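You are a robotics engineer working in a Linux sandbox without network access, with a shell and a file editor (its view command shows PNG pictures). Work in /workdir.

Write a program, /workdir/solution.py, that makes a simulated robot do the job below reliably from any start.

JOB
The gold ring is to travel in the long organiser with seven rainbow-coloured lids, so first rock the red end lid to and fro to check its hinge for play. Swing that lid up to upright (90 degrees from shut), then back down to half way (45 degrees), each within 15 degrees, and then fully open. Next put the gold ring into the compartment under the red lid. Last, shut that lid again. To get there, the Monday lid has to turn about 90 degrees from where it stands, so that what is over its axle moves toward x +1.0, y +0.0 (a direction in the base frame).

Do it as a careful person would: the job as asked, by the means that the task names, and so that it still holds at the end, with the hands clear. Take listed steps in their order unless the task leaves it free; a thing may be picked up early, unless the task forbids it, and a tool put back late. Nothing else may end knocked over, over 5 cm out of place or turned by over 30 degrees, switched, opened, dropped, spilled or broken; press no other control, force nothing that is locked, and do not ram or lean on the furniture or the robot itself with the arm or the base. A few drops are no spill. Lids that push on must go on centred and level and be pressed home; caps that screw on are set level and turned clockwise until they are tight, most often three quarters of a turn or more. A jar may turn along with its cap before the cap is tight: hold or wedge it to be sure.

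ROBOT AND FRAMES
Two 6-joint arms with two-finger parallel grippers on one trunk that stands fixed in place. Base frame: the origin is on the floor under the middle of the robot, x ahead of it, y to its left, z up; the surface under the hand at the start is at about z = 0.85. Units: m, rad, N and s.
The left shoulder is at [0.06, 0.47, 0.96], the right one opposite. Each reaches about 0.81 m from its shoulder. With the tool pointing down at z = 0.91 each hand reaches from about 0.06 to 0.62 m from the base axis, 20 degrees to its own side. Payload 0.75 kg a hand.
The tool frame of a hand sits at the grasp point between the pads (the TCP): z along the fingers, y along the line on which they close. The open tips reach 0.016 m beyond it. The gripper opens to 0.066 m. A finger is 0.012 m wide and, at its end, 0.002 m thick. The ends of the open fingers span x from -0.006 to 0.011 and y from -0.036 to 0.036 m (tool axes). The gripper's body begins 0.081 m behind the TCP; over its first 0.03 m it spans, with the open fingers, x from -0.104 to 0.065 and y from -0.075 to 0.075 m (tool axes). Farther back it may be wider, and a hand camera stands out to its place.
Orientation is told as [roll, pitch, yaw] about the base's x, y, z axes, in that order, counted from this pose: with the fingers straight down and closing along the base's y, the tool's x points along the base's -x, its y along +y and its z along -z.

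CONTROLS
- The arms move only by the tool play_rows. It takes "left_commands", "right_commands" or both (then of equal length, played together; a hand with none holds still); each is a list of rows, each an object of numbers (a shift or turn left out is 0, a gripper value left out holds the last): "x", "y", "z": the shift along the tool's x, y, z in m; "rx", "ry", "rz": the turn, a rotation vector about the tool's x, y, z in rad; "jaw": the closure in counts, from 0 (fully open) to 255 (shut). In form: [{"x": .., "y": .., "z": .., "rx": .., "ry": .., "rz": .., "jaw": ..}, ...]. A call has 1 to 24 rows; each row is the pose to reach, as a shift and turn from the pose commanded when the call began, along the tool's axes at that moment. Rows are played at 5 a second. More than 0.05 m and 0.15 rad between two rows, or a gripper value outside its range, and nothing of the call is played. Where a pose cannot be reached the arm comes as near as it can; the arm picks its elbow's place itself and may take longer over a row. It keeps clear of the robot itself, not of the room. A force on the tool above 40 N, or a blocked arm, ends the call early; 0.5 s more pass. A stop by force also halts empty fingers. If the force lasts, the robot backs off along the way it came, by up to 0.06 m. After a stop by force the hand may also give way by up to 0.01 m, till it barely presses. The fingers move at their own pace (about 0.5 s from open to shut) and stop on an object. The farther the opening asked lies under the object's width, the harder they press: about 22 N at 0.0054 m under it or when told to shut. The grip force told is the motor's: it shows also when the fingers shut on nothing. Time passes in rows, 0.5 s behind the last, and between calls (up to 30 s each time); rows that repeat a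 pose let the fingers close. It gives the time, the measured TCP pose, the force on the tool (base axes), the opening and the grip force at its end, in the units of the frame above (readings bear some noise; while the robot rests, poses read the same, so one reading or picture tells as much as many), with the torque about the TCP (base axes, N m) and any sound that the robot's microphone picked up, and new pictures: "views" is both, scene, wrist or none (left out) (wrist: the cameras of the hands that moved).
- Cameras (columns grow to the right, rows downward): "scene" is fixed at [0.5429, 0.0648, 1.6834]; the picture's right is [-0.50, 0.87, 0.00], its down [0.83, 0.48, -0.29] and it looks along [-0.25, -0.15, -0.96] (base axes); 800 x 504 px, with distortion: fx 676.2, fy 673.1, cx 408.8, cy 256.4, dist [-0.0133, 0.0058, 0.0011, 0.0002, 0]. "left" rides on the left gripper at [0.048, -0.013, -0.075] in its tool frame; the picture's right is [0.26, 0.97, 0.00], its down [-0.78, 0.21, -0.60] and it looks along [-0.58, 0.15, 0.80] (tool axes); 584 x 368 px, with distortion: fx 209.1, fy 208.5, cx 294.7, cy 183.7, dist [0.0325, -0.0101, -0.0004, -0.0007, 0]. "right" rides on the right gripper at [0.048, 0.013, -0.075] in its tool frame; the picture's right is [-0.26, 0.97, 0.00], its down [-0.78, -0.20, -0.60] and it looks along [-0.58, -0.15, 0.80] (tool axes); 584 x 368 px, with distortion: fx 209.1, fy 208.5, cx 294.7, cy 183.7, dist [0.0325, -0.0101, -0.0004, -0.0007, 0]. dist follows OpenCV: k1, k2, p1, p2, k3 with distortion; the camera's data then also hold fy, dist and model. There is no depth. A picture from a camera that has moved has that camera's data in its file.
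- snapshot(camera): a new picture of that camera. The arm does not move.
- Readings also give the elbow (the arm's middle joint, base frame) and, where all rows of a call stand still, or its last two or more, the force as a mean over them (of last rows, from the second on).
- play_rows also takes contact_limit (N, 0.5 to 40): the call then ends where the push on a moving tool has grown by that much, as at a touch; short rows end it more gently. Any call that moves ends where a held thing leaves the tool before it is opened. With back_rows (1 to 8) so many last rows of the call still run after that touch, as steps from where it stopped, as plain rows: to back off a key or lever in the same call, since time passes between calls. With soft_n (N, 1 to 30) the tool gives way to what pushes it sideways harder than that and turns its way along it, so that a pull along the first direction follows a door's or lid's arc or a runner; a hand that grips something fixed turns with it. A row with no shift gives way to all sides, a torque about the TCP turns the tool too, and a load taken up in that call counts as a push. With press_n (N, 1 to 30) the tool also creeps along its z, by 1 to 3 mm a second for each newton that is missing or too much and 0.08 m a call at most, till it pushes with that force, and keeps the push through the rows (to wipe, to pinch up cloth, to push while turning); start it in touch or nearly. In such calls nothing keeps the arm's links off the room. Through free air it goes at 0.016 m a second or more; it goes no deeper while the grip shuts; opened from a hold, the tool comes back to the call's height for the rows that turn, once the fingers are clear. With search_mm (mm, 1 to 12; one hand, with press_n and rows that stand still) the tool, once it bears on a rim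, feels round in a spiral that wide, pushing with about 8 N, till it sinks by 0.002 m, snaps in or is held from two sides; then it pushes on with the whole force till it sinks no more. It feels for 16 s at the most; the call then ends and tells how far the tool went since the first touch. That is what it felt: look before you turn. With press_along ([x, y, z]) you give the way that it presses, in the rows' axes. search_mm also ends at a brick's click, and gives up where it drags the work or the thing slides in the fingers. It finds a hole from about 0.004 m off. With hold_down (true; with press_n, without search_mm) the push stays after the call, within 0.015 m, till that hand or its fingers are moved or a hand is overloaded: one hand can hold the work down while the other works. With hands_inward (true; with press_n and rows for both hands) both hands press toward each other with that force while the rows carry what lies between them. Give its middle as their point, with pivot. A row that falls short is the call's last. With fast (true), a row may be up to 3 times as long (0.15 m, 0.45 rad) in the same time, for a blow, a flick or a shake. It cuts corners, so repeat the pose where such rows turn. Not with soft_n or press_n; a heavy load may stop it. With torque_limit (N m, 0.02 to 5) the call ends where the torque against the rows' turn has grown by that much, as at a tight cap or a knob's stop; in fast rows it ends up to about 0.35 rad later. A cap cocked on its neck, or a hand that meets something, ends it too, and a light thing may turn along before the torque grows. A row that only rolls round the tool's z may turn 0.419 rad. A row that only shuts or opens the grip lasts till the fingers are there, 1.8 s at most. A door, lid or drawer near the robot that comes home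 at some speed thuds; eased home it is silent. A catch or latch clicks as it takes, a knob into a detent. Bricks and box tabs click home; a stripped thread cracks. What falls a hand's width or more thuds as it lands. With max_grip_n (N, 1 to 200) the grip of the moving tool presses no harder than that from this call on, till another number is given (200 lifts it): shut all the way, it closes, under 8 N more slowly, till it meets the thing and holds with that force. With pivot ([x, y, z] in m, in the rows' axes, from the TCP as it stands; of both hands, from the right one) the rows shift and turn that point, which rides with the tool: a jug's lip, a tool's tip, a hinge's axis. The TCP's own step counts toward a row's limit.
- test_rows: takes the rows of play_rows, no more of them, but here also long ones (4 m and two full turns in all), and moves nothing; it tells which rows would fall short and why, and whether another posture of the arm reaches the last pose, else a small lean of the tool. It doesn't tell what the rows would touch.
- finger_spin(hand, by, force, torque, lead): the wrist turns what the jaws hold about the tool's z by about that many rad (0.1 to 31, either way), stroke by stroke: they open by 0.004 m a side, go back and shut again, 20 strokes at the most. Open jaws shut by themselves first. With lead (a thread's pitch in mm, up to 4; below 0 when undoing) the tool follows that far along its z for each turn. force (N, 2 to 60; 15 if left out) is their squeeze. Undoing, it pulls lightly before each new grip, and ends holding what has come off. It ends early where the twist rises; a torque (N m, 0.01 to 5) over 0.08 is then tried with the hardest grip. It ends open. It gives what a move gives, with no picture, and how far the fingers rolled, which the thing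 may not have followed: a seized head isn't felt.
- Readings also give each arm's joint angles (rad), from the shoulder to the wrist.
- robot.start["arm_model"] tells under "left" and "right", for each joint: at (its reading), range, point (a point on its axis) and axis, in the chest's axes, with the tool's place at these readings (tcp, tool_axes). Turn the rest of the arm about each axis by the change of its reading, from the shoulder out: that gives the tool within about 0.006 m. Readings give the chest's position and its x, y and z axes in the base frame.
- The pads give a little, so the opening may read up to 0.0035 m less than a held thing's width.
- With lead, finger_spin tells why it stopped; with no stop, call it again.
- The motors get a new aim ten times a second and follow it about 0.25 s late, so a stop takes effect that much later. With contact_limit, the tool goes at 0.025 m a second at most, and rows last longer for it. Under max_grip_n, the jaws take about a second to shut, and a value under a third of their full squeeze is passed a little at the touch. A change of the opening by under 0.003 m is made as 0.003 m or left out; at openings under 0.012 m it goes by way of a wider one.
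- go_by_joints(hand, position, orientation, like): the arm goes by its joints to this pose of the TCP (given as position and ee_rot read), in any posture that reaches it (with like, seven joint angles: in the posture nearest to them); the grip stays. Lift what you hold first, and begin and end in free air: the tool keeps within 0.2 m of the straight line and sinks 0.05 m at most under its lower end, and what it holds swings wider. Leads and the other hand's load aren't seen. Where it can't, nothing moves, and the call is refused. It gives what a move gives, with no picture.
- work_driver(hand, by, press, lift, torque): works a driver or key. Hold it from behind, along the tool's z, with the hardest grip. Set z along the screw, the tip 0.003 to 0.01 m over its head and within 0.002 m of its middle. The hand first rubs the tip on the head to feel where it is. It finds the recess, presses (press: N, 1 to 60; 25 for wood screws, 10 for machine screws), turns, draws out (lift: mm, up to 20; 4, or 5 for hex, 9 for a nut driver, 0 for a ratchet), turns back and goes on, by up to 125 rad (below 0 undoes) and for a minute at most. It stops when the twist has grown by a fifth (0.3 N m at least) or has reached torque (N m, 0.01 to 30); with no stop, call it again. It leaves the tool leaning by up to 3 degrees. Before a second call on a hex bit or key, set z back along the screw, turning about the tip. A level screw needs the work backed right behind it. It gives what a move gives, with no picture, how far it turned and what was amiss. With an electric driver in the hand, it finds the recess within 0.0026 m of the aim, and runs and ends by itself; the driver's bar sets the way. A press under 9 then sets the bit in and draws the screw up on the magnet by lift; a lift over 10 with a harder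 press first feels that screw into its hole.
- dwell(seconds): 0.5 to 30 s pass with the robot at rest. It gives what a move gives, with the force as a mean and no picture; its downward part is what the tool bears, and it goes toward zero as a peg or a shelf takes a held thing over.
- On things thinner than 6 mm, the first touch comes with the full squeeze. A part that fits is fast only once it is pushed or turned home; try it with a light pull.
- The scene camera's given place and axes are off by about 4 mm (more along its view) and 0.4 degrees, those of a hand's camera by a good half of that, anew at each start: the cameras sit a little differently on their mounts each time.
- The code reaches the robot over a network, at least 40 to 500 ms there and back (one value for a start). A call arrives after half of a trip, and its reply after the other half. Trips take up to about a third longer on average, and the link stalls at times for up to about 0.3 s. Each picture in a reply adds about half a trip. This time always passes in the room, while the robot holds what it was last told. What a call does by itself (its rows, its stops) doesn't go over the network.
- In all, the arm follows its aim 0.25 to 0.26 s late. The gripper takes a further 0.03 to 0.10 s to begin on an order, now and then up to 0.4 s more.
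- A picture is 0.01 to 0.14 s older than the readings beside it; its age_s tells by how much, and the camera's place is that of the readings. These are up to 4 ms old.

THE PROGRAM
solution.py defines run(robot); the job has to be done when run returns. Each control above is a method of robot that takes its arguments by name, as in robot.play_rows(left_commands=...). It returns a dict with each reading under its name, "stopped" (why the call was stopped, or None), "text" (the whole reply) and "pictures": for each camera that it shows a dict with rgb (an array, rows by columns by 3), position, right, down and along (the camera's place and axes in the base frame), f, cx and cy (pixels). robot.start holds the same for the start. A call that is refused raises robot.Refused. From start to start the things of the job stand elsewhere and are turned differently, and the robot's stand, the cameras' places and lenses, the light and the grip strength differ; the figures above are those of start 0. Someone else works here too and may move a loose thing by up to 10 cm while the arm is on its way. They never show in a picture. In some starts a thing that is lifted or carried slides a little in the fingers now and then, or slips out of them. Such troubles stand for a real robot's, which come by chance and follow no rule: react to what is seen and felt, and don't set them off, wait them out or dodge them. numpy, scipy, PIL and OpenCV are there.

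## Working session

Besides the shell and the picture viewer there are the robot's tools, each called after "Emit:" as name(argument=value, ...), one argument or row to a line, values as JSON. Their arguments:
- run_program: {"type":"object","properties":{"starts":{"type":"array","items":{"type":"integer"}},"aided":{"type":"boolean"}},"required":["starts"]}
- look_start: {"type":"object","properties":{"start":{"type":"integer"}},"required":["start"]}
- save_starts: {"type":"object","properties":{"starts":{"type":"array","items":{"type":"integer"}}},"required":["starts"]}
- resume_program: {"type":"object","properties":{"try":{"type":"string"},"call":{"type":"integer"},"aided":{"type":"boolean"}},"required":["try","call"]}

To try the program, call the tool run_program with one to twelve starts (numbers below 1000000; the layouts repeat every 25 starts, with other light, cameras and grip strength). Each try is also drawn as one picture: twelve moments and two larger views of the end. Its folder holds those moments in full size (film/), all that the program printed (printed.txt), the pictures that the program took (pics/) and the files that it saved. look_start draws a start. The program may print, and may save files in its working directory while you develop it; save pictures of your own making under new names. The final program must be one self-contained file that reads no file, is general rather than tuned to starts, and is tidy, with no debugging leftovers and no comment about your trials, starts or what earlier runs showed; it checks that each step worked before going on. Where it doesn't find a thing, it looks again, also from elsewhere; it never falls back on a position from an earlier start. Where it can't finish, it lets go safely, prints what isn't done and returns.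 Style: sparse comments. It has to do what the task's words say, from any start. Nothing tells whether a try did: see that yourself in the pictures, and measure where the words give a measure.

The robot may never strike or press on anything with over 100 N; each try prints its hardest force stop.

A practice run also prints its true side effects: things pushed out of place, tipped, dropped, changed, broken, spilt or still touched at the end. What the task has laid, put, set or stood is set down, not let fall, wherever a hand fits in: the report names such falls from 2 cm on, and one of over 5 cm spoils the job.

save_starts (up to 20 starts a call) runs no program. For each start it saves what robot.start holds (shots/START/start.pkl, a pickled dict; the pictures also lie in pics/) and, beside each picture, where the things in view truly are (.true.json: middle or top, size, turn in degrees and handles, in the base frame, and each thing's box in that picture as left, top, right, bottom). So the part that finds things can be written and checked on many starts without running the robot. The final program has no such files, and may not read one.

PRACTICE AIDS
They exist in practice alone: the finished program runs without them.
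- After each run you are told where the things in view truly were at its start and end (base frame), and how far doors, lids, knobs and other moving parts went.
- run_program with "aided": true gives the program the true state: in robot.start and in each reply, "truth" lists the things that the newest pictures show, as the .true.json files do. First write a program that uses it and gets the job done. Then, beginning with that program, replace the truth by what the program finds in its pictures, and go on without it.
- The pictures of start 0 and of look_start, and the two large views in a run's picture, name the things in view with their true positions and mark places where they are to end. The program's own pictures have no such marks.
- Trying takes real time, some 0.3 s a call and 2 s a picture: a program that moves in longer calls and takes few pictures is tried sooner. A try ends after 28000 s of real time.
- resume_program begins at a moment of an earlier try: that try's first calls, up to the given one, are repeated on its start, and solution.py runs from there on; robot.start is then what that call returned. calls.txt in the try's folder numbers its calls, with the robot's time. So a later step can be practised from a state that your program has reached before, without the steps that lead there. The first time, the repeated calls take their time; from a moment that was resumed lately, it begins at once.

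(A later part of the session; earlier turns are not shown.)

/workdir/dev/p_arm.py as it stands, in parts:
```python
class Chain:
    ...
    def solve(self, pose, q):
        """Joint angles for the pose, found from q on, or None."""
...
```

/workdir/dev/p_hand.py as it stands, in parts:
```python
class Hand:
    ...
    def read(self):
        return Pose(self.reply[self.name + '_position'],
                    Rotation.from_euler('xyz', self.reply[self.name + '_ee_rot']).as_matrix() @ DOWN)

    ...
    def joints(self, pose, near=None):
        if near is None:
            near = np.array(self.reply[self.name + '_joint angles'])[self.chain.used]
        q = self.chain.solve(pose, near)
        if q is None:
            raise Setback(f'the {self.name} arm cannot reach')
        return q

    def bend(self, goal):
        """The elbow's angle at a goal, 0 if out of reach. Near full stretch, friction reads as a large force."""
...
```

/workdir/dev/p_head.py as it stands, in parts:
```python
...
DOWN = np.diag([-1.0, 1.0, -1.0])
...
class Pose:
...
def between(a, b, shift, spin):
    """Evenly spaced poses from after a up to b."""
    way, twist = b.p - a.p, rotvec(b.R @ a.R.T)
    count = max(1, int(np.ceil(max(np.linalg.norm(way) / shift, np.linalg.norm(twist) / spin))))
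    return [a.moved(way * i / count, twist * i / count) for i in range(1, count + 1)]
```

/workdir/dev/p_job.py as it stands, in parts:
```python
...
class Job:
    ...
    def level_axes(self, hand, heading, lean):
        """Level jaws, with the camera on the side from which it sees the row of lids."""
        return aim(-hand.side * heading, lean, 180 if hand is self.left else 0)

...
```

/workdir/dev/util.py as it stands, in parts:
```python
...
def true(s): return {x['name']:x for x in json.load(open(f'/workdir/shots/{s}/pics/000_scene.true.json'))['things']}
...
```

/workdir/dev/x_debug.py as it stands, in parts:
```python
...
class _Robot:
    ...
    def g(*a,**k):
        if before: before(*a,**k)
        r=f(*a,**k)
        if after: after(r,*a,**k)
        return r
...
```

```bash
cd /workdir; cat dev/p_vision.py dev/p_ring.py dev/x_debug.py; cat dev/lg.sh dev/sm.py dev/build.sh
```

```text
class View:
    """A picture with its lens and the place of its camera as read."""

    def __init__(self, picture):
        axes = np.array([picture['right'], picture['down'], picture['along']]).T
        self.pose = Pose(picture['position'], Rotation.from_matrix(axes).as_matrix())
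        self.f = picture['f']
        self.K = np.array([[self.f, 0, picture['cx']], [0, picture.get('fy', self.f), picture['cy']], [0, 0, 1]])
        self.dist = np.array(picture.get('dist', np.zeros(5)), float)
        rgb = picture['rgb'].astype(np.float32)
        top, low = rgb.max(2), rgb.min(2)
        pale = (top > 0.6 * np.percentile(top, 90)) & (top - low < 0.35 * top)
        white = np.median(rgb[pale], 0) if pale.any() else np.full(3, 180.0)
        self.rgb = cv2.GaussianBlur(rgb / white.astype(np.float32), (0, 0), 0.6)
        self.hue, self.sat, self.value = cv2.split(cv2.cvtColor(self.rgb, cv2.COLOR_RGB2HSV))
        self.dark = (self.value < 0.42) & (self.sat * self.value < 0.09)

    def pixels(self, points):
        """Pixels of points given in the camera's frame."""
        points = np.asarray(points, float)
        flat = cv2.projectPoints(points.reshape(-1, 1, 3), np.zeros(3), np.zeros(3), self.K, self.dist)[0]
        return flat.reshape(points.shape[:-1] + (2,))

    def rays(self, pixels):
        flat = cv2.undistortPoints(np.asarray(pixels, float).reshape(-1, 1, 2), self.K, self.dist)[:, 0]
        return unit(np.c_[flat, np.ones(len(flat))])


def sample(image, pixels):
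    pixels = np.asarray(pixels, np.float32)
    grid = pixels.reshape(-1, 1, 2) if pixels.ndim == 2 else pixels
    out = cv2.remap(image, grid[..., 0], grid[..., 1], cv2.INTER_LINEAR, borderMode=cv2.BORDER_REPLICATE)
    return out[:, 0] if pixels.ndim == 2 else out


def outline(view, mask):
    """Sub-pixel outline of a blob, without the parts on the picture's edge, and what lies outside it."""
    contour = max(cv2.findContours(mask.astype(np.uint8), cv2.RETR_EXTERNAL, cv2.CHAIN_APPROX_NONE)[0], key=len)
    points = contour[:, 0].astype(float)
    tangent = np.roll(points, -2, 0) - np.roll(points, 2, 0)
    normal = np.c_[-tangent[:, 1], tangent[:, 0]] / np.maximum(np.linalg.norm(tangent, axis=1), 1e-6)[:, None]
    steps = np.arange(-2.0, 3.01, 0.5)
    profile = sample(view.rgb, points[:, None] + steps[None, :, None] * normal[:, None])
    inner, outer = profile[:, 0], profile[:, -1]
    share = np.einsum('nsc,nc->ns', profile - outer[:, None], inner - outer)
    share /= np.maximum(((inner - outer) ** 2).sum(1), 1e-6)[:, None]
    points = points + normal * (steps[0] - 0.25 + 0.5 * share.clip(0, 1).sum(1))[:, None]
    size = np.array(mask.shape[::-1])
    keep = ((points > 3) & (points < size - 4)).all(1)
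    return points[keep], outer[keep]


def lid_blobs(view):
    """Patches that have the colour of a lid: (lid number, mask)."""
    blobs = []
    for k, hue in enumerate(LID_HUES):
        off = np.abs((view.hue - hue + 180) % 360 - 180)
        mask = (off < LID_HUE_SPAN[k]) & (view.sat > LID_MIN_SAT[k]) & (view.sat * view.value > 0.11)
        mask = cv2.morphologyEx(mask.astype(np.uint8), cv2.MORPH_OPEN, np.ones((3, 3), np.uint8))
        count, labels, stats, _ = cv2.connectedComponentsWithStats(mask)
        blobs += [(k, labels == i) for i in range(1, count) if stats[i, cv2.CC_STAT_AREA] >= 25]
    return blobs


LID_CORNERS = np.array(list(itertools.product((-0.0524, -0.001), (-0.016, 0.016), (0.0012, 0.003))))
BLOCK_EDGES = np.array([(i, j) for i in range(8) for j in range(i) if bin(i ^ j).count('1') == 1])


def outside_blocks(eye, rays, blocks):
    """How far (rad) each ray from eye passes outside the silhouette of each eight-cornered block."""
    corners = blocks - eye
    normals = unit(np.cross(corners[:, BLOCK_EDGES[:, 0]], corners[:, BLOCK_EDGES[:, 1]]))
    sides = np.einsum('kec,kvc->kev', normals, corners)
    on_rim = (sides.max(2) < 1e-9) | (sides.min(2) > -1e-9)
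    normals = normals * -np.sign(sides.sum(2))[..., None]
    return np.where(on_rim, (rays @ normals.reshape(-1, 3).T).reshape(-1, len(blocks), 12), -1).max(2)


def lid_gaps(eye, rays, lids, angle):
    """How far (rad) each ray passes outside the visible part of its lid; all in the box frame."""
    blocks = LID_CORNERS[None] - np.arange(7)[:, None, None] * LID_PITCH * Y
    # The shut lids' side faces lie in shadow, so they are tucked out of sight.
    blocks[:, ::2, 1] -= 0.6 * LID_CORNERS[::2, 1]
    blocks[0] = LID_CORNERS @ turn(Y, angle).T
    outside = outside_blocks(eye, rays, blocks)
    nearness = np.abs(eye[1] + np.arange(7) * LID_PITCH)
    hidden = np.where(nearness[None] < nearness[lids][:, None], -outside, -1).max(1)
    return np.maximum(outside[np.arange(len(lids)), lids], hidden)


def finger_block(opening, side):
    """The corners of a finger's last 25 mm in the tool frame."""
    tip = itertools.product((-0.0012, 0.0085), (0.0, 0.0017), [TIP_Z])
    back = itertools.product((-0.0091, 0.0138), (0.0018, 0.0117), [TIP_Z - 0.025])
    corners = np.array([c for pair in zip(back, tip) for c in pair])
    return (corners + opening / 2 * Y) * [1, side, 1]


def finger_points(opening):
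    """Points along both fingers' last 50 mm in the tool frame."""
    corners = np.vstack([finger_block(opening, side) for side in (-1, 1)])
    return np.linspace(corners[1::2], 2 * corners[::2] - corners[1::2], 40).reshape(-1, 3)


def find_mount(view, mount, opening):
    """The hand camera's true place on the tool, from the fingertips in its picture, or None."""
    dark = cv2.morphologyEx(view.dark.astype(np.uint8), cv2.MORPH_OPEN, np.ones((3, 3), np.uint8))
    labels = cv2.connectedComponents(dark)[1]
    fingers = []
    for side in (-1, 1):
        tip, body = view.pixels(mount.inv()([[TIP_X, side * (opening / 2 + 0.001), TIP_Z],
                                             [0.005, side * (opening / 2 + 0.005), 0]]))
        label = labels[int(body[1]), int(body[0])]
        if label == 0:
            return None
        points, beyond = outline(view, labels == label)
        points = points[(np.linalg.norm(points - tip, axis=1) < 28) & (beyond.min(1) > 0.5)]
        if len(points) < 50:
            return None
        fingers.append((view.rays(points) @ mount.R.T, finger_block(opening, side)[None]))

    def gaps(shift):
        return np.concatenate([view.f * outside_blocks(mount.p + shift, rays, block)[:, 0] for rays, block in fingers])

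    fit = least_squares(gaps, np.zeros(3), loss='soft_l1', f_scale=0.5, x_scale=0.001)
    return mount.moved(fit.x) if np.percentile(np.abs(fit.fun), 80) < 0.6 else None


def blob_rays(view, mask, count=40):
    pick = np.linspace(0, len(rows) - 1, count).astype(int)
    return view.rays(np.c_[columns[pick], rows[pick]])


def edge_rays(view, blobs):
    """Rays along the lids' own edges, leaving out where the robot hides them."""
    rays, lids = [np.zeros((0, 3))], [np.zeros(0, int)]
    near_robot = cv2.dilate(cv2.morphologyEx(view.dark.astype(np.uint8), cv2.MORPH_OPEN, np.ones((4, 4), np.uint8)),
                            np.ones((7, 7), np.uint8))
    for k, mask in blobs:
        hull = cv2.convexHull(cv2.findNonZero(mask.astype(np.uint8)))
        points, _ = outline(view, cv2.fillConvexPoly(np.zeros(mask.shape, np.uint8), hull, 1))
        points = points[near_robot[points[:, 1].astype(int), points[:, 0].astype(int)] == 0]
        points = points[::max(1, len(points) // 90)]
        if len(points):
            rays.append(view.rays(points))
            lids.append(np.full(len(points), k))
    return np.vstack(rays), np.concatenate(lids)


def blobs_on_lids(view, blobs, eye, angle, slack):
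    kept = []
    for k, mask in blobs:
        rays = blob_rays(view, mask) @ eye.R.T
        if np.mean(lid_gaps(eye.p, rays, np.full(len(rays), k), angle) < slack) > 0.7:
            kept.append((k, mask))
    return kept


def find_box(view, camera):
    """The box's pose from a picture of the whole counter, or None."""
    blobs = lid_blobs(view)
    top = COUNTER_Z + BOX_HEIGHT + LID_THICK
    spots = []
    for k, mask in blobs:
        rays = blob_rays(view, mask, 200) @ camera.R.T
        reach = (top - camera.p[2]) / rays[:, 2]
        share = mask.sum() * (reach.mean() / view.f) ** 2 / (LID_LENGTH * LID_WIDTH)
        if 0.4 < share < 1.4:
            spots.append((k, (camera.p + rays * reach[:, None]).mean(0)))
    best, most = None, 2
    for (i, a), (j, b) in itertools.combinations(spots, 2):
        if i == j or abs(np.linalg.norm(a - b) - (j - i) * LID_PITCH) > 0.006:
            continue
        along = unit(a - b)
        first = a + i * LID_PITCH * along
        support = len({k for k, c in spots if np.linalg.norm(first - k * LID_PITCH * along - c) < 0.007})
        if support + 0.01 * (j - i) > most and support >= 3:
            back = np.cross(along, Z)
            most = support + 0.01 * (j - i)
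            best = Pose(first + LID_LENGTH / 2 * back - LID_THICK * Z, np.array([back, along, Z]).T)
    if best is None:
        return None
    blobs = blobs_on_lids(view, [b for b in blobs if b[0] > 0], best.inv() * camera, 0, 0.01)
    rays, lids = edge_rays(view, blobs)
    if len(rays) < 40:
        return None

    def gaps(v):
        eye = best.moved([v[0], v[1], 0], v[2] * Z).inv() * camera
        return view.f * lid_gaps(eye.p, rays @ eye.R.T, lids, 0)

    v = least_squares(gaps, np.zeros(3), loss='soft_l1', f_scale=0.7, x_scale=[0.001, 0.001, 0.01]).x
    return best.moved([v[0], v[1], 0], v[2] * Z)


def lid_angle(view, blobs, eye):
    """The red lid's opening in degrees that fits the red patches best, or None."""
    red = np.zeros(view.dark.shape, bool)
    for _, mask in blobs:
        red |= mask
    rows, columns = np.mgrid[0:red.shape[0]:2, 0:red.shape[1]:2].reshape(2, -1)
    rays = view.rays(np.c_[columns, rows]) @ eye.R.T
    near = np.linalg.norm(np.cross(rays, eye.p), axis=1) < LID_LENGTH + 0.008
    near &= (rays @ eye.p < 0) & ~view.dark[rows, columns]
    rays, is_red = rays[near], red[rows, columns][near]
    if is_red.sum() < 4:
        return None
    angles = np.arange(-2, 126, 2.0)
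    scores = []
    for angle in angles:
        frame = turn(Y, angle)
        start, way = eye.p @ frame, rays @ frame
        with np.errstate(divide='ignore', invalid='ignore'):
            a, b = (LID_CORNERS[0] - start) / way, (LID_CORNERS[-1] - start) / way
        hit = np.minimum(a, b).max(1) < np.maximum(a, b).min(1)
        scores.append((hit & is_red).sum() / (hit | is_red).sum())
    return angles[np.argmax(scores)] if max(scores) > 0.3 else None


def robust_fit(gaps, start, spread, scale):
    """Fits unknowns that are about spread from zero to gaps in pixels, of which some are strays."""
    def residuals(step):
        gap = gaps(start + step * spread) / scale
        return np.r_[np.sign(gap) * np.sqrt(np.log1p(gap ** 2)) * scale, 2 * (start / spread + step)]

    return start + spread * least_squares(residuals, np.zeros(len(start)), max_nfev=25).x


def locate_tool(view, guess, mount, doubt):
    """The tool's pose in the box frame and the red lid's angle (None if unseen), or None.

    doubt: how far the guess may be off sideways and upward (m), in tilt and in yaw (degrees).
    """
    everything = lid_blobs(view)
    red, shut = [b for b in everything if b[0] == 0], [b for b in everything if b[0] > 0]
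    spread = np.r_[doubt[0], doubt[0], doubt[1], np.radians([doubt[2], doubt[2], doubt[3], 30])]

    def eye(v):
        return guess.moved(v[:3], v[3:6]) * mount

    v = np.zeros(7)
    blobs = blobs_on_lids(view, shut, eye(v), 0, 0.08 + 15 * doubt[0])
    if len({k for k, _ in blobs}) < 2:
        return None
    rays = np.vstack([blob_rays(view, mask, 20) for _, mask in blobs])
    lids = np.repeat([k for k, _ in blobs], 20)
    weights = np.repeat([min(mask.sum(), 300) for _, mask in blobs], 20)

    def overlap(v):
        gaps = lid_gaps(eye(v).p, rays @ eye(v).R.T, lids, 0).clip(0)
        return weights @ np.exp(-(gaps / 0.03) ** 2) * (1 - np.linalg.norm(v))

    shifts = np.arange(-2.5 * doubt[0], 2.51 * doubt[0], 0.004)
    v = max((np.r_[a, b, v[2:]] for a in shifts for b in shifts), key=overlap)
    angle = None
    for slack, scale in ((0.06, 3.0), (0.015, 1.0), (0.015, 0.5)):
        blobs = blobs_on_lids(view, shut, eye(v), 0, slack)
        if scale < 3:
            angle = lid_angle(view, red, eye(v)) if angle is None else angle
        if angle is not None:
            blobs += blobs_on_lids(view, red, eye(v), angle + np.degrees(v[6]), 0.04)
        rays, lids = edge_rays(view, blobs)
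        if len(rays) < 50 or len(set(lids)) < (2 if doubt[2] < 2 else 3):
            return None

        def gaps(v):
            camera = eye(v)
            return view.f * lid_gaps(camera.p, rays @ camera.R.T, lids, (angle or 0) + np.degrees(v[6])) - EDGE_BIAS

        v = robust_fit(gaps, v, spread, scale)
    good = np.mean(np.abs(gaps(v)) < 1.0)
    locate_tool.debug = good, rays, lids, v
    if good < 0.45:
        return None
    return guess.moved(v[:3], v[3:6]), angle + np.degrees(v[6]) if (lids == 0).sum() > 15 else None
def goldness(view):
    red, green, blue = cv2.split(view.rgb + 0.03)
    return np.log((red + green) / (2 * blue)) * (np.abs(view.hue - 38) < 30)


def find_ring(view, eye, middle, span, height=COUNTER_Z + RING_HEIGHT / 2):
    """The best ring-shaped gold trace on a level plane within span of middle: (place, strength)."""
    cell = 0.0007
    steps = np.arange(-span - 0.02, span + 0.02, cell)
    plane = np.stack(np.broadcast_arrays(middle[0] + steps[:, None], middle[1] + steps[None], height), -1)
    seen = eye.inv()(plane)
    pixels = view.pixels(seen)
    shown = (seen[..., 2] > 0.02) & (pixels > 0).all(2) & (pixels < view.dark.shape[::-1]).all(2)
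    gold = cv2.GaussianBlur(sample(goldness(view), pixels) * shown, (0, 0), 1.0)

    def circle(radius):
        angles = np.linspace(0, 2 * np.pi, 16, endpoint=False)
        offsets = np.round(radius / cell * np.c_[np.cos(angles), np.sin(angles)]).astype(int)
        return np.array([np.roll(gold, -offset, (0, 1)) for offset in offsets])

    band = circle(RING_RADIUS - 0.0008) - np.maximum(circle(RING_RADIUS + 0.005), circle(RING_RADIUS - 0.006))
    strength = np.sort(band, 0)[2:10].mean(0)
    best = np.unravel_index(strength.argmax(), strength.shape)
    find_ring.debug = strength, gold
    return plane[best], strength[best]


RING_POINTS = np.array([[radius * np.cos(a), radius * np.sin(a), z] for a in np.linspace(0, 2 * np.pi, 48)
                        for radius, z in ((RING_RADIUS, 0), (RING_RADIUS - 0.0007, 0.0027), (RING_RADIUS - 0.0007, -0.0027))])


def sight_ring(view, eye, guess, spread):
    """The centre of a level ring near guess from its outline in a close picture, or None."""
    def model(centre):
        return view.pixels(eye.inv()(RING_POINTS + centre))

    mask = cv2.morphologyEx((goldness(view) > 0.3).astype(np.uint8), cv2.MORPH_CLOSE, np.ones((3, 3), np.uint8))
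    count, labels, stats, centres = cv2.connectedComponentsWithStats(mask)
    near_robot = cv2.dilate(cv2.morphologyEx(view.dark.astype(np.uint8), cv2.MORPH_OPEN, np.ones((5, 5), np.uint8)),
                            np.ones((7, 7), np.uint8))
    angles = np.linspace(0, 2 * np.pi, 32, endpoint=False)
    normals = np.c_[np.cos(angles), np.sin(angles)]
    best, least = None, 1.0
    for i in np.flatnonzero(stats[1:, cv2.CC_STAT_AREA] > 40) + 1:
        ray = view.rays(centres[i])[0] @ eye.R.T
        start = eye.p + ray * (guess[2] - eye.p[2]) / min(ray[2], -0.05) - guess
        if np.linalg.norm(start) > 3 * spread[0] + RING_RADIUS:
            continue
        hull = cv2.convexHull(cv2.findNonZero((labels == i).astype(np.uint8)))
        points, _ = outline(view, cv2.fillConvexPoly(np.zeros(mask.shape, np.uint8), hull, 1))
        if len(points) < 30:
            continue
        extremes = points[(points @ normals.T).argmax(0)]
        free = near_robot[extremes[:, 1].astype(int), extremes[:, 0].astype(int)] == 0
        if free.sum() < 14:
            continue

        def gaps(v):
            return ((extremes * normals).sum(1) - (model(guess + v) @ normals.T).max(0))[free] - 0.6

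        v = robust_fit(gaps, robust_fit(gaps, start, spread, 3.0), spread, 0.7)
        misfit = np.percentile(np.abs(gaps(v)), 70) + 0.1 * (v[2] / spread[2]) ** 2
        if misfit < least:
            best, least = guess + v, misfit
            sight_ring.debug = misfit, extremes[free], model(best)
    return best
import pickle, sys, traceback
np.set_printoptions(precision=1, suppress=True, linewidth=200)
_LOG=open('log.txt','w'); _PICS=[]; _S={'n':0,'snap':None}
def _log(*a): print('[%d]'%_S['n'],*a,file=_LOG,flush=True)
def _truth(r,name):
    for x in r.get('truth') or []:
        if x['name']==name: return x
def _tr():
    r=_S['snap']; t=_truth(r,'Monday lid'); o=_truth(r,'weekly pill organiser'); g=_truth(r,'gold ring')
    return 'T '+' '.join(str(x) for x in (t and t['now'], t and t['pivot'], o and (o['yaw'],o['tilt']), g and (g['centre'],g['tilt'])) if x is not None) if r.get('truth') else ''
class _Robot:
    def __init__(s,r): s.r=r; s.start=r.start; s.Refused=r.Refused
    def snapshot(s,**k):
        _S['n']+=1; _S['snap']=r=s.r.snapshot(**k); return r
    def play_rows(s,**k):
        _S['n']+=1; r=s.r.play_rows(**k)
        for l in r['text'].split('\n'):
            if not l.startswith(('left','right','time','chest')) and l.strip(): _log('  said',l[:160])
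        return r
    def __getattr__(s,n): return getattr(s.r,n)
def _wrap(owner,name,after=None,before=None):
    f=owner[name] if isinstance(owner,dict) else getattr(owner,name)
    def g(*a,**k):
        if before: before(*a,**k)
        r=f(*a,**k)
        if after: after(r,*a,**k)
        return r
    g.raw=f
    if isinstance(owner,dict): owner[name]=g
    else: setattr(owner,name,g)
def _pic():
    return next(iter(_S['snap']['pictures'].values()))
def _loc(r,view,guess,mount,doubt):
    _PICS.append(dict(n=_S['n'],kind='box',pic=_pic(),guess=(guess.p,guess.R),mount=(mount.p,mount.R),doubt=doubt,res=r and ((r[0].p,r[0].R),r[1]),truth=_S['snap'].get('truth')))
    if r is None: _log('look FAILED',_tr())
    else: _log('look d',(r[0].p-guess.p)*1e3,np.degrees(rotvec(r[0].R@guess.R.T)),'ang',r[1] and round(r[1],1),'good %.2f'%getattr(locate_tool,'debug',[0])[0],_tr())
def _sight(r,view,eye,guess,spread,*a):
    _PICS.append(dict(n=_S['n'],kind='ring',pic=_pic(),eye=(eye.p,eye.R),guess=guess,spread=spread,res=r,truth=_S['snap'].get('truth')))
    _log('ring',None if r is None else (r*1e3,'d',(r-guess)*1e3,round(getattr(sight_ring,'debug',[0])[0],2)),_tr())
_wrap(globals(),'locate_tool',_loc); _wrap(globals(),'sight_ring',_sight)
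_wrap(globals(),'find_ring',lambda r,*a,**k:_log('find_ring',r and (r[0]*1e3,round(float(r[1]),2)),_tr()))
def _mv(r,h,*g,**k):
    _log('  ',h.name[0],'move err',(h.pose.p-g[-1].p)*1e3,'F',h.force,'el %.2f'%h.reply[h.name+'_joint angles'][3])
_wrap(Hand,'move',_mv)
_wrap(Hand,'shove',lambda r,h,*a:_log('  ',h.name[0],'shove',h.pose.p*1e3,'F',h.force))
_wrap(Hand,'grip',lambda r,h,o:_log('  ',h.name[0],'grip %.1f -> %.1f'%(o*1e3,h.opening*1e3)))
for _n in ('survey','unlatch','lift_tab','swing','take_ring','put_ring','shut','press'):
    _wrap(Job,_n,before=lambda j,*a,_n=_n,**k:_log('==',_n,[x.name if isinstance(x,Hand) else x for x in a if isinstance(x,(int,float,Hand))]))
_wrap(Setback,'__init__',lambda r,e,m:_log('!! SETBACK',m))
_wrap(Job,'plan_ring',lambda r,j,ring:_log('plan',r[0].name,'take',r[1][:,2]*100,'put',r[2][:,2]*100,'ring in box',j.box.inv()(ring)*1e3))
_run=run
def run(robot):
    try: _run(_Robot(robot))
    except Exception as e:
        _log(traceback.format_exc()); print('EXC',repr(e))
    finally: pickle.dump(_PICS,open('looks.pkl','wb'))
#!/bin/bash
# lg.sh RUN [grep -v pattern]
grep -v -E "${2:-move err|shove}" /workdir/runs/$1*/log.txt | cut -c1-${3:-190}
import sys,re,glob,os
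for d in sorted(glob.glob(f'/workdir/runs/{sys.argv[1]}_*'),key=lambda d:int(d.split('start')[1])):
    L=open(d+'/log.txt').read().split('\n'); out=[]; sec=''; pop=0; el=9; Fm=0; sw=[]; last=None; first=None; ring=None; home=0; plan=''
    for i,l in enumerate(L):
        m=re.search(r'== (\w+) (.*)',l)
        if m:
            sec=m[1]+(m[2] if m[1]=='press' else '')
            if m[1]=='swing': sw.append(None)
        m=re.search(r'F \[(.*?)\]',l)
        if m:
            F=[float(x) for x in m[1].split()]; Fm=max(Fm,sum(f*f for f in F)**.5)
            if sec=='lift_tab': pop=max(pop,-F[2])
            if sec.startswith('press') and '34' in sec: home=max(home,F[2]); hh=sec[7]
        m=re.search(r'el ([\d.]+)',l)
        if m: el=min(el,float(m[1]))
        m=re.search(r'T (-?[\d.]+) \[(.*?)\]',l)
        if m:
            p=[float(x) for x in m[2].split(',')]; first=first or p; last=p
            if sec=='swing' and 'look' in l and ' == ' not in l: sw[-1]=float(m[1])
            if sec=='lift_tab' and 'look' in l and float(m[1])>1 and not out: out.append('pop%.0f'%float(m[1]))
            r=re.search(r'\(\[(.*?)\], (\d+)\)',l)
            if r: ring=[float(x) for x in r[1].split(',')]
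        elif sec=='swing' and 'look d' in l: sw[-1]='m'+re.search(r'ang (\S+)',l)[1]
        if 'plan' in l: plan+=l.split()[2][0]
        if 'SETBACK' in l or 'FAILED' in l or 'Error' in l or 'ring None' in l or ('said' in l and 'click' not in l): out.append(l[:70].split(' T ')[0])
    dd='' if not first else 'drag(%.0f,%.0f)'%((last[0]-first[0])*1e3,(last[1]-first[1])*1e3)
    rr='' if not ring else 'ring(%.0f,%.0f,%.0f)'%((ring[0]-last[0]+.0225)*1e3,(ring[1]-last[1])*1e3,ring[2]*1e3)
    print(d.split('start')[1],plan,'popF %.0f homeF %.0f%s Fmax %.0f el %.2f'%(pop,home,hh if home else '',Fm,el),sw,dd,rr,'clicks',sum('click' in l for l in L),out,open(d+'/printed.txt').read().strip().split('\n')[-1])
#!/bin/bash
cd /workdir/dev; cat p_head.py p_vision.py > ../solution.py; for f in p_ring.py p_arm.py p_hand.py p_job.py "$@"; do python3 - "$f" <<'P'
import sys
a=open('/workdir/solution.py').read().rstrip('\n'); b=open(sys.argv[1]).read().strip('\n')
open('/workdir/solution.py','w').write(a+'\n\n\n'+b+'\n')
P
done; python3 -m py_compile ../solution.py
```

```bash
cd /workdir; ls runs | tail -20; ls runs/021_start4; dev/lg.sh 021_start4 | tail -30 | cut -c1-260
```

```text
010_start0
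011_start0
012_start0
013_start1
014_start0
015_start0
016_start0
016_start18
017_start0
017_start17
018_start0
019_start17
019_start18
020_start18
021_start1
021_start2
021_start3
021_start4
021_start5
021_start6
calls.txt
film
film.png
log.txt
looks.pkl
pics
printed.txt
solution.py
[44] == swing [1, 88, 6]
[50] look d [0.6 0.9 1.1] [ 0.1 -0.1 -0.4] ang 86.8 good 0.95 T 86.9 [0.512, -0.028, 0.874] (-91.0, 0) ([0.3, -0.036, 0.853], 0)
[50] == swing [-1, 45, 7]
[56] look d [ 0.7 -0.9  0.3] [ 0.1 -0.5 -0.4] ang 43.9 good 0.95 T 43.9 [0.511, -0.027, 0.874] (-90.0, 0) ([0.3, -0.036, 0.853], 0)
[56] == swing [1, 119, 7]
[62] look d [-0.8 -0.6 -0.1] [-0.2  0.3  0.2] ang 118.0 good 0.97 T 120.0 [0.512, -0.026, 0.874] (-90.0, 0) ([0.3, -0.036, 0.853], 0)
[64] find_ring (array([296.6, -40.3, 853. ]), 0.18) T 120.0 [0.512, -0.026, 0.874] (-90.0, 0) ([0.3, -0.036, 0.853], 0)
[64] plan left take [  8.9 -33.  -94. ] put [ 19.9 -61.1 -76.6] ring in box [-212.5  -10.5  -21. ]
[64] == take_ring ['left']
[64] !! SETBACK the left arm cannot reach
[64] == survey []
[66] find_ring (array([296.6, -41. , 853. ]), 0.18) T 120.0 [0.512, -0.026, 0.874] (-90.0, 0) ([0.3, -0.036, 0.853], 0)
[66] plan left take [  8.9 -33.  -94. ] put [ 19.9 -61.1 -76.6] ring in box [-212.5  -11.2  -21. ]
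[66] == take_ring ['left']
[66] !! SETBACK the left arm cannot reach
[66] == survey []
[68] find_ring (array([296.6, -41. , 853. ]), 0.18) T 120.0 [0.512, -0.026, 0.874] (-90.0, 0) ([0.3, -0.036, 0.853], 0)
[68] plan left take [  8.9 -33.  -94. ] put [ 19.9 -61.1 -76.6] ring in box [-212.5  -11.2  -21. ]
[68] == take_ring ['left']
[68] !! SETBACK the left arm cannot reach
[68] == survey []
[70] find_ring (array([296.6, -40.3, 853. ]), 0.18) T 120.0 [0.512, -0.026, 0.874] (-90.0, 0) ([0.3, -0.036, 0.853], 0)
[70] plan left take [  8.9 -33.  -94. ] put [ 19.9 -61.1 -76.6] ring in box [-212.5  -10.5  -21. ]
[70] == take_ring ['left']
[70] !! SETBACK the left arm cannot reach
[70] == survey []
[72] find_ring (array([296.6, -40.3, 853. ]), 0.18) T 120.0 [0.512, -0.026, 0.874] (-90.0, 0) ([0.3, -0.036, 0.853], 0)
[72] plan left take [  8.9 -33.  -94. ] put [ 19.9 -61.1 -76.6] ring in box [-212.5  -10.5  -21. ]
[72] == take_ring ['left']
[72] !! SETBACK the left arm cannot reach
```

```bash
cd /workdir; cat dev/ik4.py | head -40; cat > dev/ik5.py <<'E'
import sys,pickle; sys.path.insert(0,'/workdir')
import numpy as np
src=''.join(open('/workdir/dev/'+f).read()+'\n\n' for f in ('p_head.py','p_vision.py','p_ring.py','p_arm.py','p_hand.py','p_job.py'))
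exec(src)
np.set_printoptions(precision=2,suppress=True,linewidth=200)
st=pickle.load(open('/workdir/shots/4/start.pkl','rb'))
class R: start=st
j=Job(R)
for h in (j.left,j.right):
    print(h.chain.limits.T, h.chain.rest)
    park=Pose([0.25,0.29*h.side,1.06],DOWN)
    q0=h.joints(park); print('park',q0)
    for hd in range(0,121,15):
        ax=j.level_axes(h,hd,20)
        goal=Pose([0.3,-0.04,0.96],ax)
        q=q0;ok=True
        for p in between(park,goal,0.03,0.18):
            q2=h.chain.solve(p,q)
            if q2 is None: ok=False;break
            q=q2
        print(hd,ok,q,h.bend(goal))
E
python3 dev/ik5.py
```

```text
from ik3 import *
for cx,cy in ((.53,-.09),(.53,-.14),(.53,-.19),(.48,-.19),(.43,-.19),(.43,-.09)):
    piv=np.array([cx+.0228+.008,cy+.104+.007,.874]); row=[]
    for az,lean in ((-15,63),(-15,71),(-65,65),(-70,65),(-75,65),(-80,65),(-85,65)):
        R=aim(az,lean,90 if az<-40 else -90); nail=np.array([0.004,0.033*(-1 if R[2,1]>0 else 1),TIP_Z])
        q=solve('left',Pose(piv+[-0.05,0.002,-0.011]-R@nail,R))
        row.append('  --   --  ' if q is None else '%.2f %5.2f '%(q[2],q[4]))
    print(cx,cy,'|'.join(row))
[[-3.05 -1.82  0.03 -3.05 -1.83 -3.05]
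 [ 3.05  1.22  3.11  3.05  2.2   3.05]] [1.05 0.33 0.96 0.   1.87 1.05]
park [ 0.76 -0.32  1.9   0.    1.56  0.76]
0 False [ 1.08  0.07  1.7  -0.11  1.13  2.84] 0.8875563432877986
15 False [ 1.09  0.15  1.62 -0.1   1.1   2.98] 0.0
30 False [ 1.1   0.24  1.54 -0.07  1.08  3.04] 0.0
45 False [ 1.1   0.29  1.48 -0.02  1.07  2.95] 0.0
60 False [1.11 0.42 1.32 0.01 1.06 3.03] 0.0
75 True [1.11 0.52 1.2  0.08 1.08 2.91] 1.2015804766484866
90 True [1.07 0.54 1.16 0.18 1.14 2.59] 1.161569409827491
105 True [1.04 0.58 1.09 0.26 1.23 2.3 ] 1.0875450020921313
120 True [1.02 0.65 0.98 0.31 1.35 2.03] 0.9782215714428211
[[-3.05 -1.82  0.03 -3.05 -1.83 -3.05]
 [ 3.05  1.22  3.11  3.05  2.2   3.05]] [ 0.89  0.21  1.3  -0.    1.64  0.89]
park [ 0.76 -0.32  1.9   0.    1.56  0.76]
0 True [ 1.19  0.4   1.4  -0.34  1.23  1.29] 1.3979235086548165
15 True [ 1.17  0.34  1.48 -0.3   1.12  1.01] 1.4789419240553896
30 True [ 1.14  0.3   1.54 -0.23  1.02  0.71] 1.5402185286022965
45 True [ 1.1   0.28  1.58 -0.13  0.96  0.38] 1.5788427808986072
60 True [ 1.06  0.27  1.59 -0.01  0.93  0.02] 1.5928337945992141
75 True [ 1.02  0.28  1.58  0.12  0.95 -0.34] 1.581443176224663
90 True [ 0.98  0.3   1.55  0.22  1.01 -0.68] 1.5452797862957037
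105 True [ 0.95  0.34  1.49  0.3   1.11 -0.98] 1.486212432725235
120 True [ 0.93  0.39  1.41  0.34  1.22 -1.26] 1.4070648781303494
```

```bash
cd /workdir; dev/lg.sh 021_start6 'shove' | sed -n '/find_ring/,$p' | cut -c1-230 | head -70
```

```text
[63] find_ring (array([479.5, -54.2, 853. ]), 0.16) T 119.5 [0.461, -0.077, 0.874] (-90.0, 0) ([0.48, -0.049, 0.853], 0)
[63] plan right take [ 12.9  22.4 -96.6] put [  2.3  25.8 -96.6] ring in box [ 18.3  27.7 -21. ]
[63] == take_ring ['right']
[64]    r move err [-0.5  1.3 -1.7] F [2.2 2.8 5.7] el 0.92
[65]    r grip 38.0 -> 38.0
[66] ring (array([482. , -52.5, 853.4]), 'd', array([2.4, 1.7, 0.4]), np.float64(0.53)) T 120.0 [0.474, -0.084, 0.874] (-94.0, 0) ([0.48, -0.049, 0.853], 0)
[67]    r move err [-1.9  2.8  0.6] F [3.4 2.2 7.3] el 0.95
[68]    r move err [-0.6  1.  -1.4] F [14.3 13.1 -0.5] el 0.96
[69] ring (array([480.2, -51.4, 853.5]), 'd', array([-1.7,  1.1,  0.2]), np.float64(0.63)) T 120.0 [0.483, -0.087, 0.874] (-95.0, 12) ([0.48, -0.049, 0.853], 0)
[70]    r move err [-0.6  0.2 -0.1] F [4.1 2.5 6.2] el 1.00
[71] ring None T 120.0 [0.488, -0.09, 0.872] (-96.0, 23) ([0.48, -0.049, 0.853], 0)
[71] !! SETBACK the ring is not where it was
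[71] == survey []
[72]    r move err [-3.6 -1.5  2.7] F [8.3 9.7 4. ] el 1.92
[74] find_ring (array([480.1, -53.4, 853. ]), 0.22) T 119.4 [0.491, -0.096, 0.874] (-99.0, 0) ([0.48, -0.049, 0.853], 0)
[74] plan right take [  6.7  25.  -96.6] put [  2.3  25.8 -96.6] ring in box [-17.8  45.  -21. ]
[74] == take_ring ['right']
[75]    r move err [-0.4  0.5 -2.8] F [3.  3.2 6.5] el 0.85
[76]    r grip 38.0 -> 38.0
[77] ring (array([481.2, -50.5, 853. ]), 'd', array([ 1.1,  2.8, -0. ]), np.float64(0.4)) T 119.4 [0.491, -0.096, 0.874] (-99.0, 0) ([0.48, -0.049, 0.853], 0)
[78]    r move err [-0.9 -0.2 -3.2] F [3.3 2.3 4.9] el 0.91
[79]    r move err [-0.2  0.8  1.3] F [-2.8 -1.1 -7.9] el 0.90
[80] ring (array([480.9, -50.8, 853. ]), 'd', array([-0.3, -0.3,  0. ]), np.float64(0.36)) T 119.4 [0.491, -0.096, 0.874] (-99.0, 0) ([0.48, -0.049, 0.853], 0)
[81]    r move err [ 0.6 -0.8 -0.9] F [3.5 2.9 6.1] el 0.95
[82] ring (array([480.7, -51.5, 852.9]), 'd', array([-0.2, -0.6, -0.1]), np.float64(0.52)) T 120.0 [0.494, -0.097, 0.874] (-99.0, 5) ([0.48, -0.049, 0.853], 0)
[83]    r move err [0.9 0.7 5.5] F [11.2  8.8 15.5] el 0.97
[84] ring None T 120.0 [0.497, -0.097, 0.874] (-99.0, 8) ([0.48, -0.049, 0.853], 0)
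[85]    r grip 0.0 -> 20.3
[86]    r move err [ 0.2  0.3 -1. ] F [-0.8 -0.7 -8.8] el 0.89
[86] == put_ring ['right']
[87]    r move err [1.2 0.5 0.3] F [20.4 18.8  1.4] el 1.00
[88]    r move err [0.1 1.2 4.1] F [13.4  9.9 -0.3] el 1.62
[89] look d [-5.9 -3.   0.5] [-0.8  0.1 -0. ] ang 109.3 good 0.78 T 119.5 [0.497, -0.097, 0.874] (-99.0, 0) ([0.41, -0.148, 0.896], 0)
[90]    r move err [-1.5 -0.6 -0. ] F [-15.6 -12.9  -1.8] el 1.18
[91] look d [-0.   0.8 -0.6] [-0.5  0.4 -0.2] ang 116.1 good 0.96 T 119.5 [0.497, -0.097, 0.874] (-99.0, 0) ([0.474, -0.095, 0.886], 0)
[92]    r move err [-0.4  0.1  1.5] F [19.1 15.6 -0.9] el 1.19
[93]    r move err [ 0.1 -0.3 -0.3] F [2.6 0.9 5.9] el 1.22
[95]    r grip 25.0 -> 23.2
[96]    r move err [ 0.1 -0.8 -1.3] F [ 0.2 -0.3 -9.5] el 1.17
[97]    r move err [-0.3 -0.4  5.1] F [8.5 6.2 3.7] el 1.92
[98] find_ring (array([470.6, -92.4, 853. ]), 0.18) T 120.0 [0.496, -0.094, 0.874] (-100.0, 0) ([0.471, -0.088, 0.856], 0)
[98] == shut []
[99]    r grip 66.0 -> 65.5
[100]    r move err [-1.1 -0.5  0.6] F [-11.3  -6.7  -0.8] el 1.73
[101] look d [-2.6 -2.3 -0.1] [-0.1 -0.8 -0.6] ang 118.3 good 0.81 T 120.0 [0.496, -0.094, 0.874] (-100.0, 0) ([0.471, -0.088, 0.856], 0)
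[102]    r move err [ 0.1  0.5 -0.4] F [2.4 2.4 5.7] el 1.19
[104]    r move err [ 1.2 -0.9  1.2] F [-2.4 -3.7  5.7] el 1.53
[105]    r move err [-0.6  0.9  2. ] F [ 0.4 -0.6 -8.4] el 1.50
[106]    r move err [0.4 0.3 4.3] F [ 8.4  6.3 -3.3] el 1.73
[107] look d [ 0.4 -0.2  0.4] [0.5 0.1 0.2] ang 4.4 good 0.75 T 4.5 [0.496, -0.094, 0.874] (-100.0, 0) ([0.471, -0.088, 0.856], 0)
[107] == press ['right', 34]
[108]    r grip 0.0 -> 0.0
[109]    r move err [-0.5 -0.7 -0.7] F [-13.4 -12.3  -3.3] el 1.24
[110]    r move err [2.  1.2 7.8] F [ 3.5  1.3 15. ] el 1.25
[112]   said heard: click
[113]    r move err [0.2 0.6 2. ] F [ 0.4 -0.8 -8.4] el 1.19
[114]    r grip 0.0 -> 0.0
[115]    r move err [ 0.2 -1.   5.2] F [12.8  7.  -5.9] el 2.08
[116] look d [-3.9 -4.8  0.8] [ 0.4 -1.8 -0.1] ang 0.2 good 0.87 T -0.0 [0.5, -0.089, 0.874] (-100.0, 0) ([0.475, -0.083, 0.856], 0)
[117]    r move err [-2.  -0.3  5.6] F [ 1.8 -0.2 -8.1] el 1.91
```

```bash
cd /workdir; cat > dev/lay.py <<'E'
import json,numpy as np,glob
for s in range(40):
    T=json.load(open(glob.glob(f'/workdir/shots/{s}/pics/*scene.true.json')[0]))
    T=T if isinstance(T,list) else T.get('things',T)
    d={t['name']:t for t in T}
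    lid=d['Monday lid']; o=d['weekly pill organiser']; g=d.get('gold ring')
    piv=np.array(lid['pivot']); yaw=np.radians(o['yaw']+90)
    R=np.array([[np.cos(yaw),-np.sin(yaw)],[np.sin(yaw),np.cos(yaw)]])
    print(s,piv[:2],o['yaw'],g and g['centre'][:2],g and np.round((np.array(g['centre'][:2])-piv[:2])@R*1e3), [ (k,v.get('centre',v.get('top'))[:2]) for k,v in d.items() if 'lid' not in k and k not in('gold ring','weekly pill organiser') and v.get('centre',v.get('top'))] if s<25 else '')
E
python3 dev/lay.py | cut -c1-250
```

```text
0 [ 0.503 -0.036] -90.0 [0.465, 0.117] [-38. 153.] [('Monday compartment', [0.48, -0.036]), ('travel bottle cap', [0.61, 0.18]), ('mixing cup', [0.6, 0.07]), ('travel bottle', [0.61, 0.18]), ('hand wash bottle pump', [0.715, 0.08])]
1 [ 0.503 -0.036] -90.0 [0.454, 0.111] [-49. 147.] [('Monday compartment', [0.48, -0.036]), ('travel bottle cap', [0.61, 0.18]), ('mixing cup', [0.6, 0.07]), ('travel bottle', [0.61, 0.18]), ('sponge', [0.62, -0.36]), ('vitamin caplet', [0.693, -0.07
2 [ 0.553 -0.036] -90.0 [0.426, 0.054] [-127.   90.] [('Monday compartment', [0.53, -0.036]), ('travel bottle cap', [0.66, 0.18]), ('mixing cup', [0.65, 0.07]), ('travel bottle', [0.66, 0.18])]
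3 [ 0.553 -0.036] -90.0 [0.348, -0.086] [-205.  -50.] [('Monday compartment', [0.53, -0.036]), ('travel bottle cap', [0.66, 0.18]), ('mixing cup', [0.65, 0.07]), ('travel bottle', [0.66, 0.18]), ('sponge', [0.67, -0.36])]
4 [ 0.503 -0.036] -90.0 [0.3, -0.036] [-203.    0.] [('Monday compartment', [0.48, -0.036]), ('travel bottle cap', [0.61, 0.18]), ('mixing cup', [0.6, 0.07]), ('travel bottle', [0.61, 0.18]), ('sponge', [0.62, -0.36]), ('vitamin caplet', [0.693, -0.0
5 [ 0.503 -0.036] -90.0 [0.384, 0.015] [-119.   51.] [('Monday compartment', [0.48, -0.036]), ('travel bottle cap', [0.61, 0.18]), ('mixing cup', [0.6, 0.07]), ('travel bottle', [0.61, 0.18]), ('sponge', [0.62, -0.36]), ('vitamin caplet', [0.693, -0.
6 [ 0.453 -0.086] -90.0 [0.48, -0.049] [27. 37.] [('Monday compartment', [0.43, -0.086]), ('travel bottle cap', [0.56, 0.13]), ('mixing cup', [0.55, 0.02]), ('travel bottle', [0.56, 0.13]), ('sponge', [0.57, -0.41]), ('hand wash bottle pump', [0.665,
7 [ 0.503 -0.036] -90.0 [0.31, -0.05] [-193.  -14.] [('Monday compartment', [0.48, -0.036]), ('travel bottle cap', [0.61, 0.18]), ('mixing cup', [0.6, 0.07]), ('travel bottle', [0.61, 0.18]), ('hand wash bottle pump', [0.715, 0.08]), ('measuring jug'
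8 [0.503 0.014] -90.0 [0.409, 0.124] [-94. 110.] [('Monday compartment', [0.48, 0.014]), ('travel bottle cap', [0.61, 0.23]), ('mixing cup', [0.6, 0.12]), ('travel bottle', [0.61, 0.23]), ('hand wash bottle pump', [0.715, 0.13]), ('measuring jug', [0
9 [ 0.503 -0.036] -90.0 [0.425, 0.129] [-78. 165.] [('Monday compartment', [0.48, -0.036]), ('travel bottle cap', [0.61, 0.18]), ('mixing cup', [0.6, 0.07]), ('travel bottle', [0.61, 0.18]), ('sponge', [0.62, -0.36]), ('vitamin caplet', [0.693, -0.07
10 [ 0.553 -0.036] -90.0 [0.358, -0.117] [-195.  -81.] [('Monday compartment', [0.53, -0.036]), ('travel bottle cap', [0.66, 0.18]), ('mixing cup', [0.65, 0.07]), ('travel bottle', [0.66, 0.18])]
11 [ 0.503 -0.086] -90.0 [0.384, -0.096] [-119.  -10.] [('Monday compartment', [0.48, -0.086]), ('travel bottle cap', [0.61, 0.13]), ('mixing cup', [0.6, 0.02]), ('travel bottle', [0.61, 0.13]), ('sponge', [0.62, -0.41]), ('vitamin caplet', [0.693, -
12 [ 0.503 -0.086] -90.0 [0.421, -0.072] [-82.  14.] [('Monday compartment', [0.48, -0.086]), ('travel bottle cap', [0.61, 0.13]), ('mixing cup', [0.6, 0.02]), ('travel bottle', [0.61, 0.13]), ('sponge', [0.62, -0.41]), ('vitamin caplet', [0.693, -0.
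13 [ 0.553 -0.036] -90.0 [0.368, -0.011] [-185.   25.] [('Monday compartment', [0.53, -0.036]), ('travel bottle cap', [0.66, 0.18]), ('mixing cup', [0.65, 0.07]), ('travel bottle', [0.66, 0.18])]
14 [0.504 0.014] -90.0 [0.312, 0.002] [-192.  -12.] [('Monday compartment', [0.48, 0.014]), ('travel bottle cap', [0.61, 0.23]), ('mixing cup', [0.6, 0.12]), ('travel bottle', [0.61, 0.23]), ('hand wash bottle pump', [0.715, 0.13]), ('measuring jug',
15 [ 0.553 -0.036] -90.0 [0.477, -0.009] [-76.  27.] [('Monday compartment', [0.53, -0.036]), ('travel bottle cap', [0.66, 0.18]), ('mixing cup', [0.65, 0.07]), ('travel bottle', [0.66, 0.18])]
16 [0.503 0.014] -90.0 [0.458, 0.077] [-45.  63.] [('Monday compartment', [0.48, 0.014]), ('travel bottle cap', [0.61, 0.23]), ('mixing cup', [0.6, 0.12]), ('travel bottle', [0.61, 0.23]), ('hand wash bottle pump', [0.715, 0.13]), ('measuring jug', [
17 [0.554 0.014] -90.0 [0.523, 0.136] [-31. 122.] [('Monday compartment', [0.53, 0.014]), ('travel bottle cap', [0.66, 0.23]), ('mixing cup', [0.65, 0.12]), ('travel bottle', [0.66, 0.23]), ('measuring jug', [0.68, 0.38])]
18 [ 0.503 -0.036] -90.0 [0.346, -0.13] [-157.  -94.] [('Monday compartment', [0.48, -0.036]), ('travel bottle cap', [0.61, 0.18]), ('mixing cup', [0.6, 0.07]), ('travel bottle', [0.61, 0.18]), ('hand wash bottle pump', [0.715, 0.08]), ('sponge', [0.
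19 [0.453 0.014] -90.0 [0.318, 0.017] [-135.    3.] [('Monday compartment', [0.43, 0.014]), ('travel bottle cap', [0.56, 0.23]), ('mixing cup', [0.55, 0.12]), ('travel bottle', [0.56, 0.23]), ('hand wash bottle pump', [0.665, 0.13]), ('measuring jug'
20 [ 0.453 -0.036] -90.0 [0.352, 0.014] [-101.   50.] [('Monday compartment', [0.43, -0.036]), ('travel bottle cap', [0.56, 0.18]), ('sponge', [0.57, -0.36]), ('mixing cup', [0.55, 0.07]), ('travel bottle', [0.56, 0.18]), ('vitamin caplet', [0.643, -
21 [ 0.453 -0.086] -90.0 [0.319, -0.088] [-134.   -2.] [('Monday compartment', [0.43, -0.086]), ('travel bottle cap', [0.56, 0.13]), ('travel bottle', [0.56, 0.13]), ('mixing cup', [0.55, 0.02]), ('sponge', [0.57, -0.41]), ('hand wash bottle pump', [
22 [0.504 0.014] -90.0 [0.315, 0.027] [-189.   13.] [('Monday compartment', [0.48, 0.014]), ('travel bottle cap', [0.61, 0.23]), ('mixing cup', [0.6, 0.12]), ('travel bottle', [0.61, 0.23]), ('hand wash bottle pump', [0.715, 0.13])]
23 [0.454 0.014] -90.0 [0.323, -0.003] [-131.  -17.] [('Monday compartment', [0.43, 0.014]), ('travel bottle cap', [0.56, 0.23]), ('mixing cup', [0.55, 0.12]), ('sponge', [0.57, -0.31]), ('travel bottle', [0.56, 0.23]), ('vitamin caplet', [0.643, -0.
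24 [ 0.553 -0.086] -90.0 [0.449, -0.098] [-104.  -12.] [('Monday compartment', [0.53, -0.086]), ('travel bottle cap', [0.66, 0.13]), ('mixing cup', [0.65, 0.02]), ('travel bottle', [0.66, 0.13])]
25 [ 0.503 -0.036] -90.0 [0.465, 0.117] [-38. 153.] 
26 [ 0.503 -0.036] -90.0 [0.454, 0.111] [-49. 147.] 
27 [ 0.553 -0.036] -90.0 [0.426, 0.054] [-127.   90.] 
28 [ 0.553 -0.036] -90.0 [0.348, -0.086] [-205.  -50.] 
29 [ 0.503 -0.036] -90.0 [0.3, -0.036] [-203.    0.] 
30 [ 0.503 -0.036] -90.0 [0.384, 0.015] [-119.   51.] 
31 [ 0.453 -0.086] -90.0 [0.48, -0.049] [27. 37.] 
32 [ 0.503 -0.036] -90.0 [0.31, -0.05] [-193.  -14.] 
33 [0.503 0.014] -90.0 [0.409, 0.124] [-94. 110.] 
34 [ 0.503 -0.036] -90.0 [0.425, 0.129] [-78. 165.] 
35 [ 0.553 -0.036] -90.0 [0.358, -0.117] [-195.  -81.] 
36 [ 0.503 -0.086] -90.0 [0.384, -0.096] [-119.  -10.] 
37 [ 0.503 -0.086] -90.0 [0.421, -0.072] [-82.  14.] 
38 [ 0.553 -0.036] -90.0 [0.368, -0.011] [-185.   25.] 
39 [0.504 0.014] -90.0 [0.312, 0.002] [-192.  -12.] 
```

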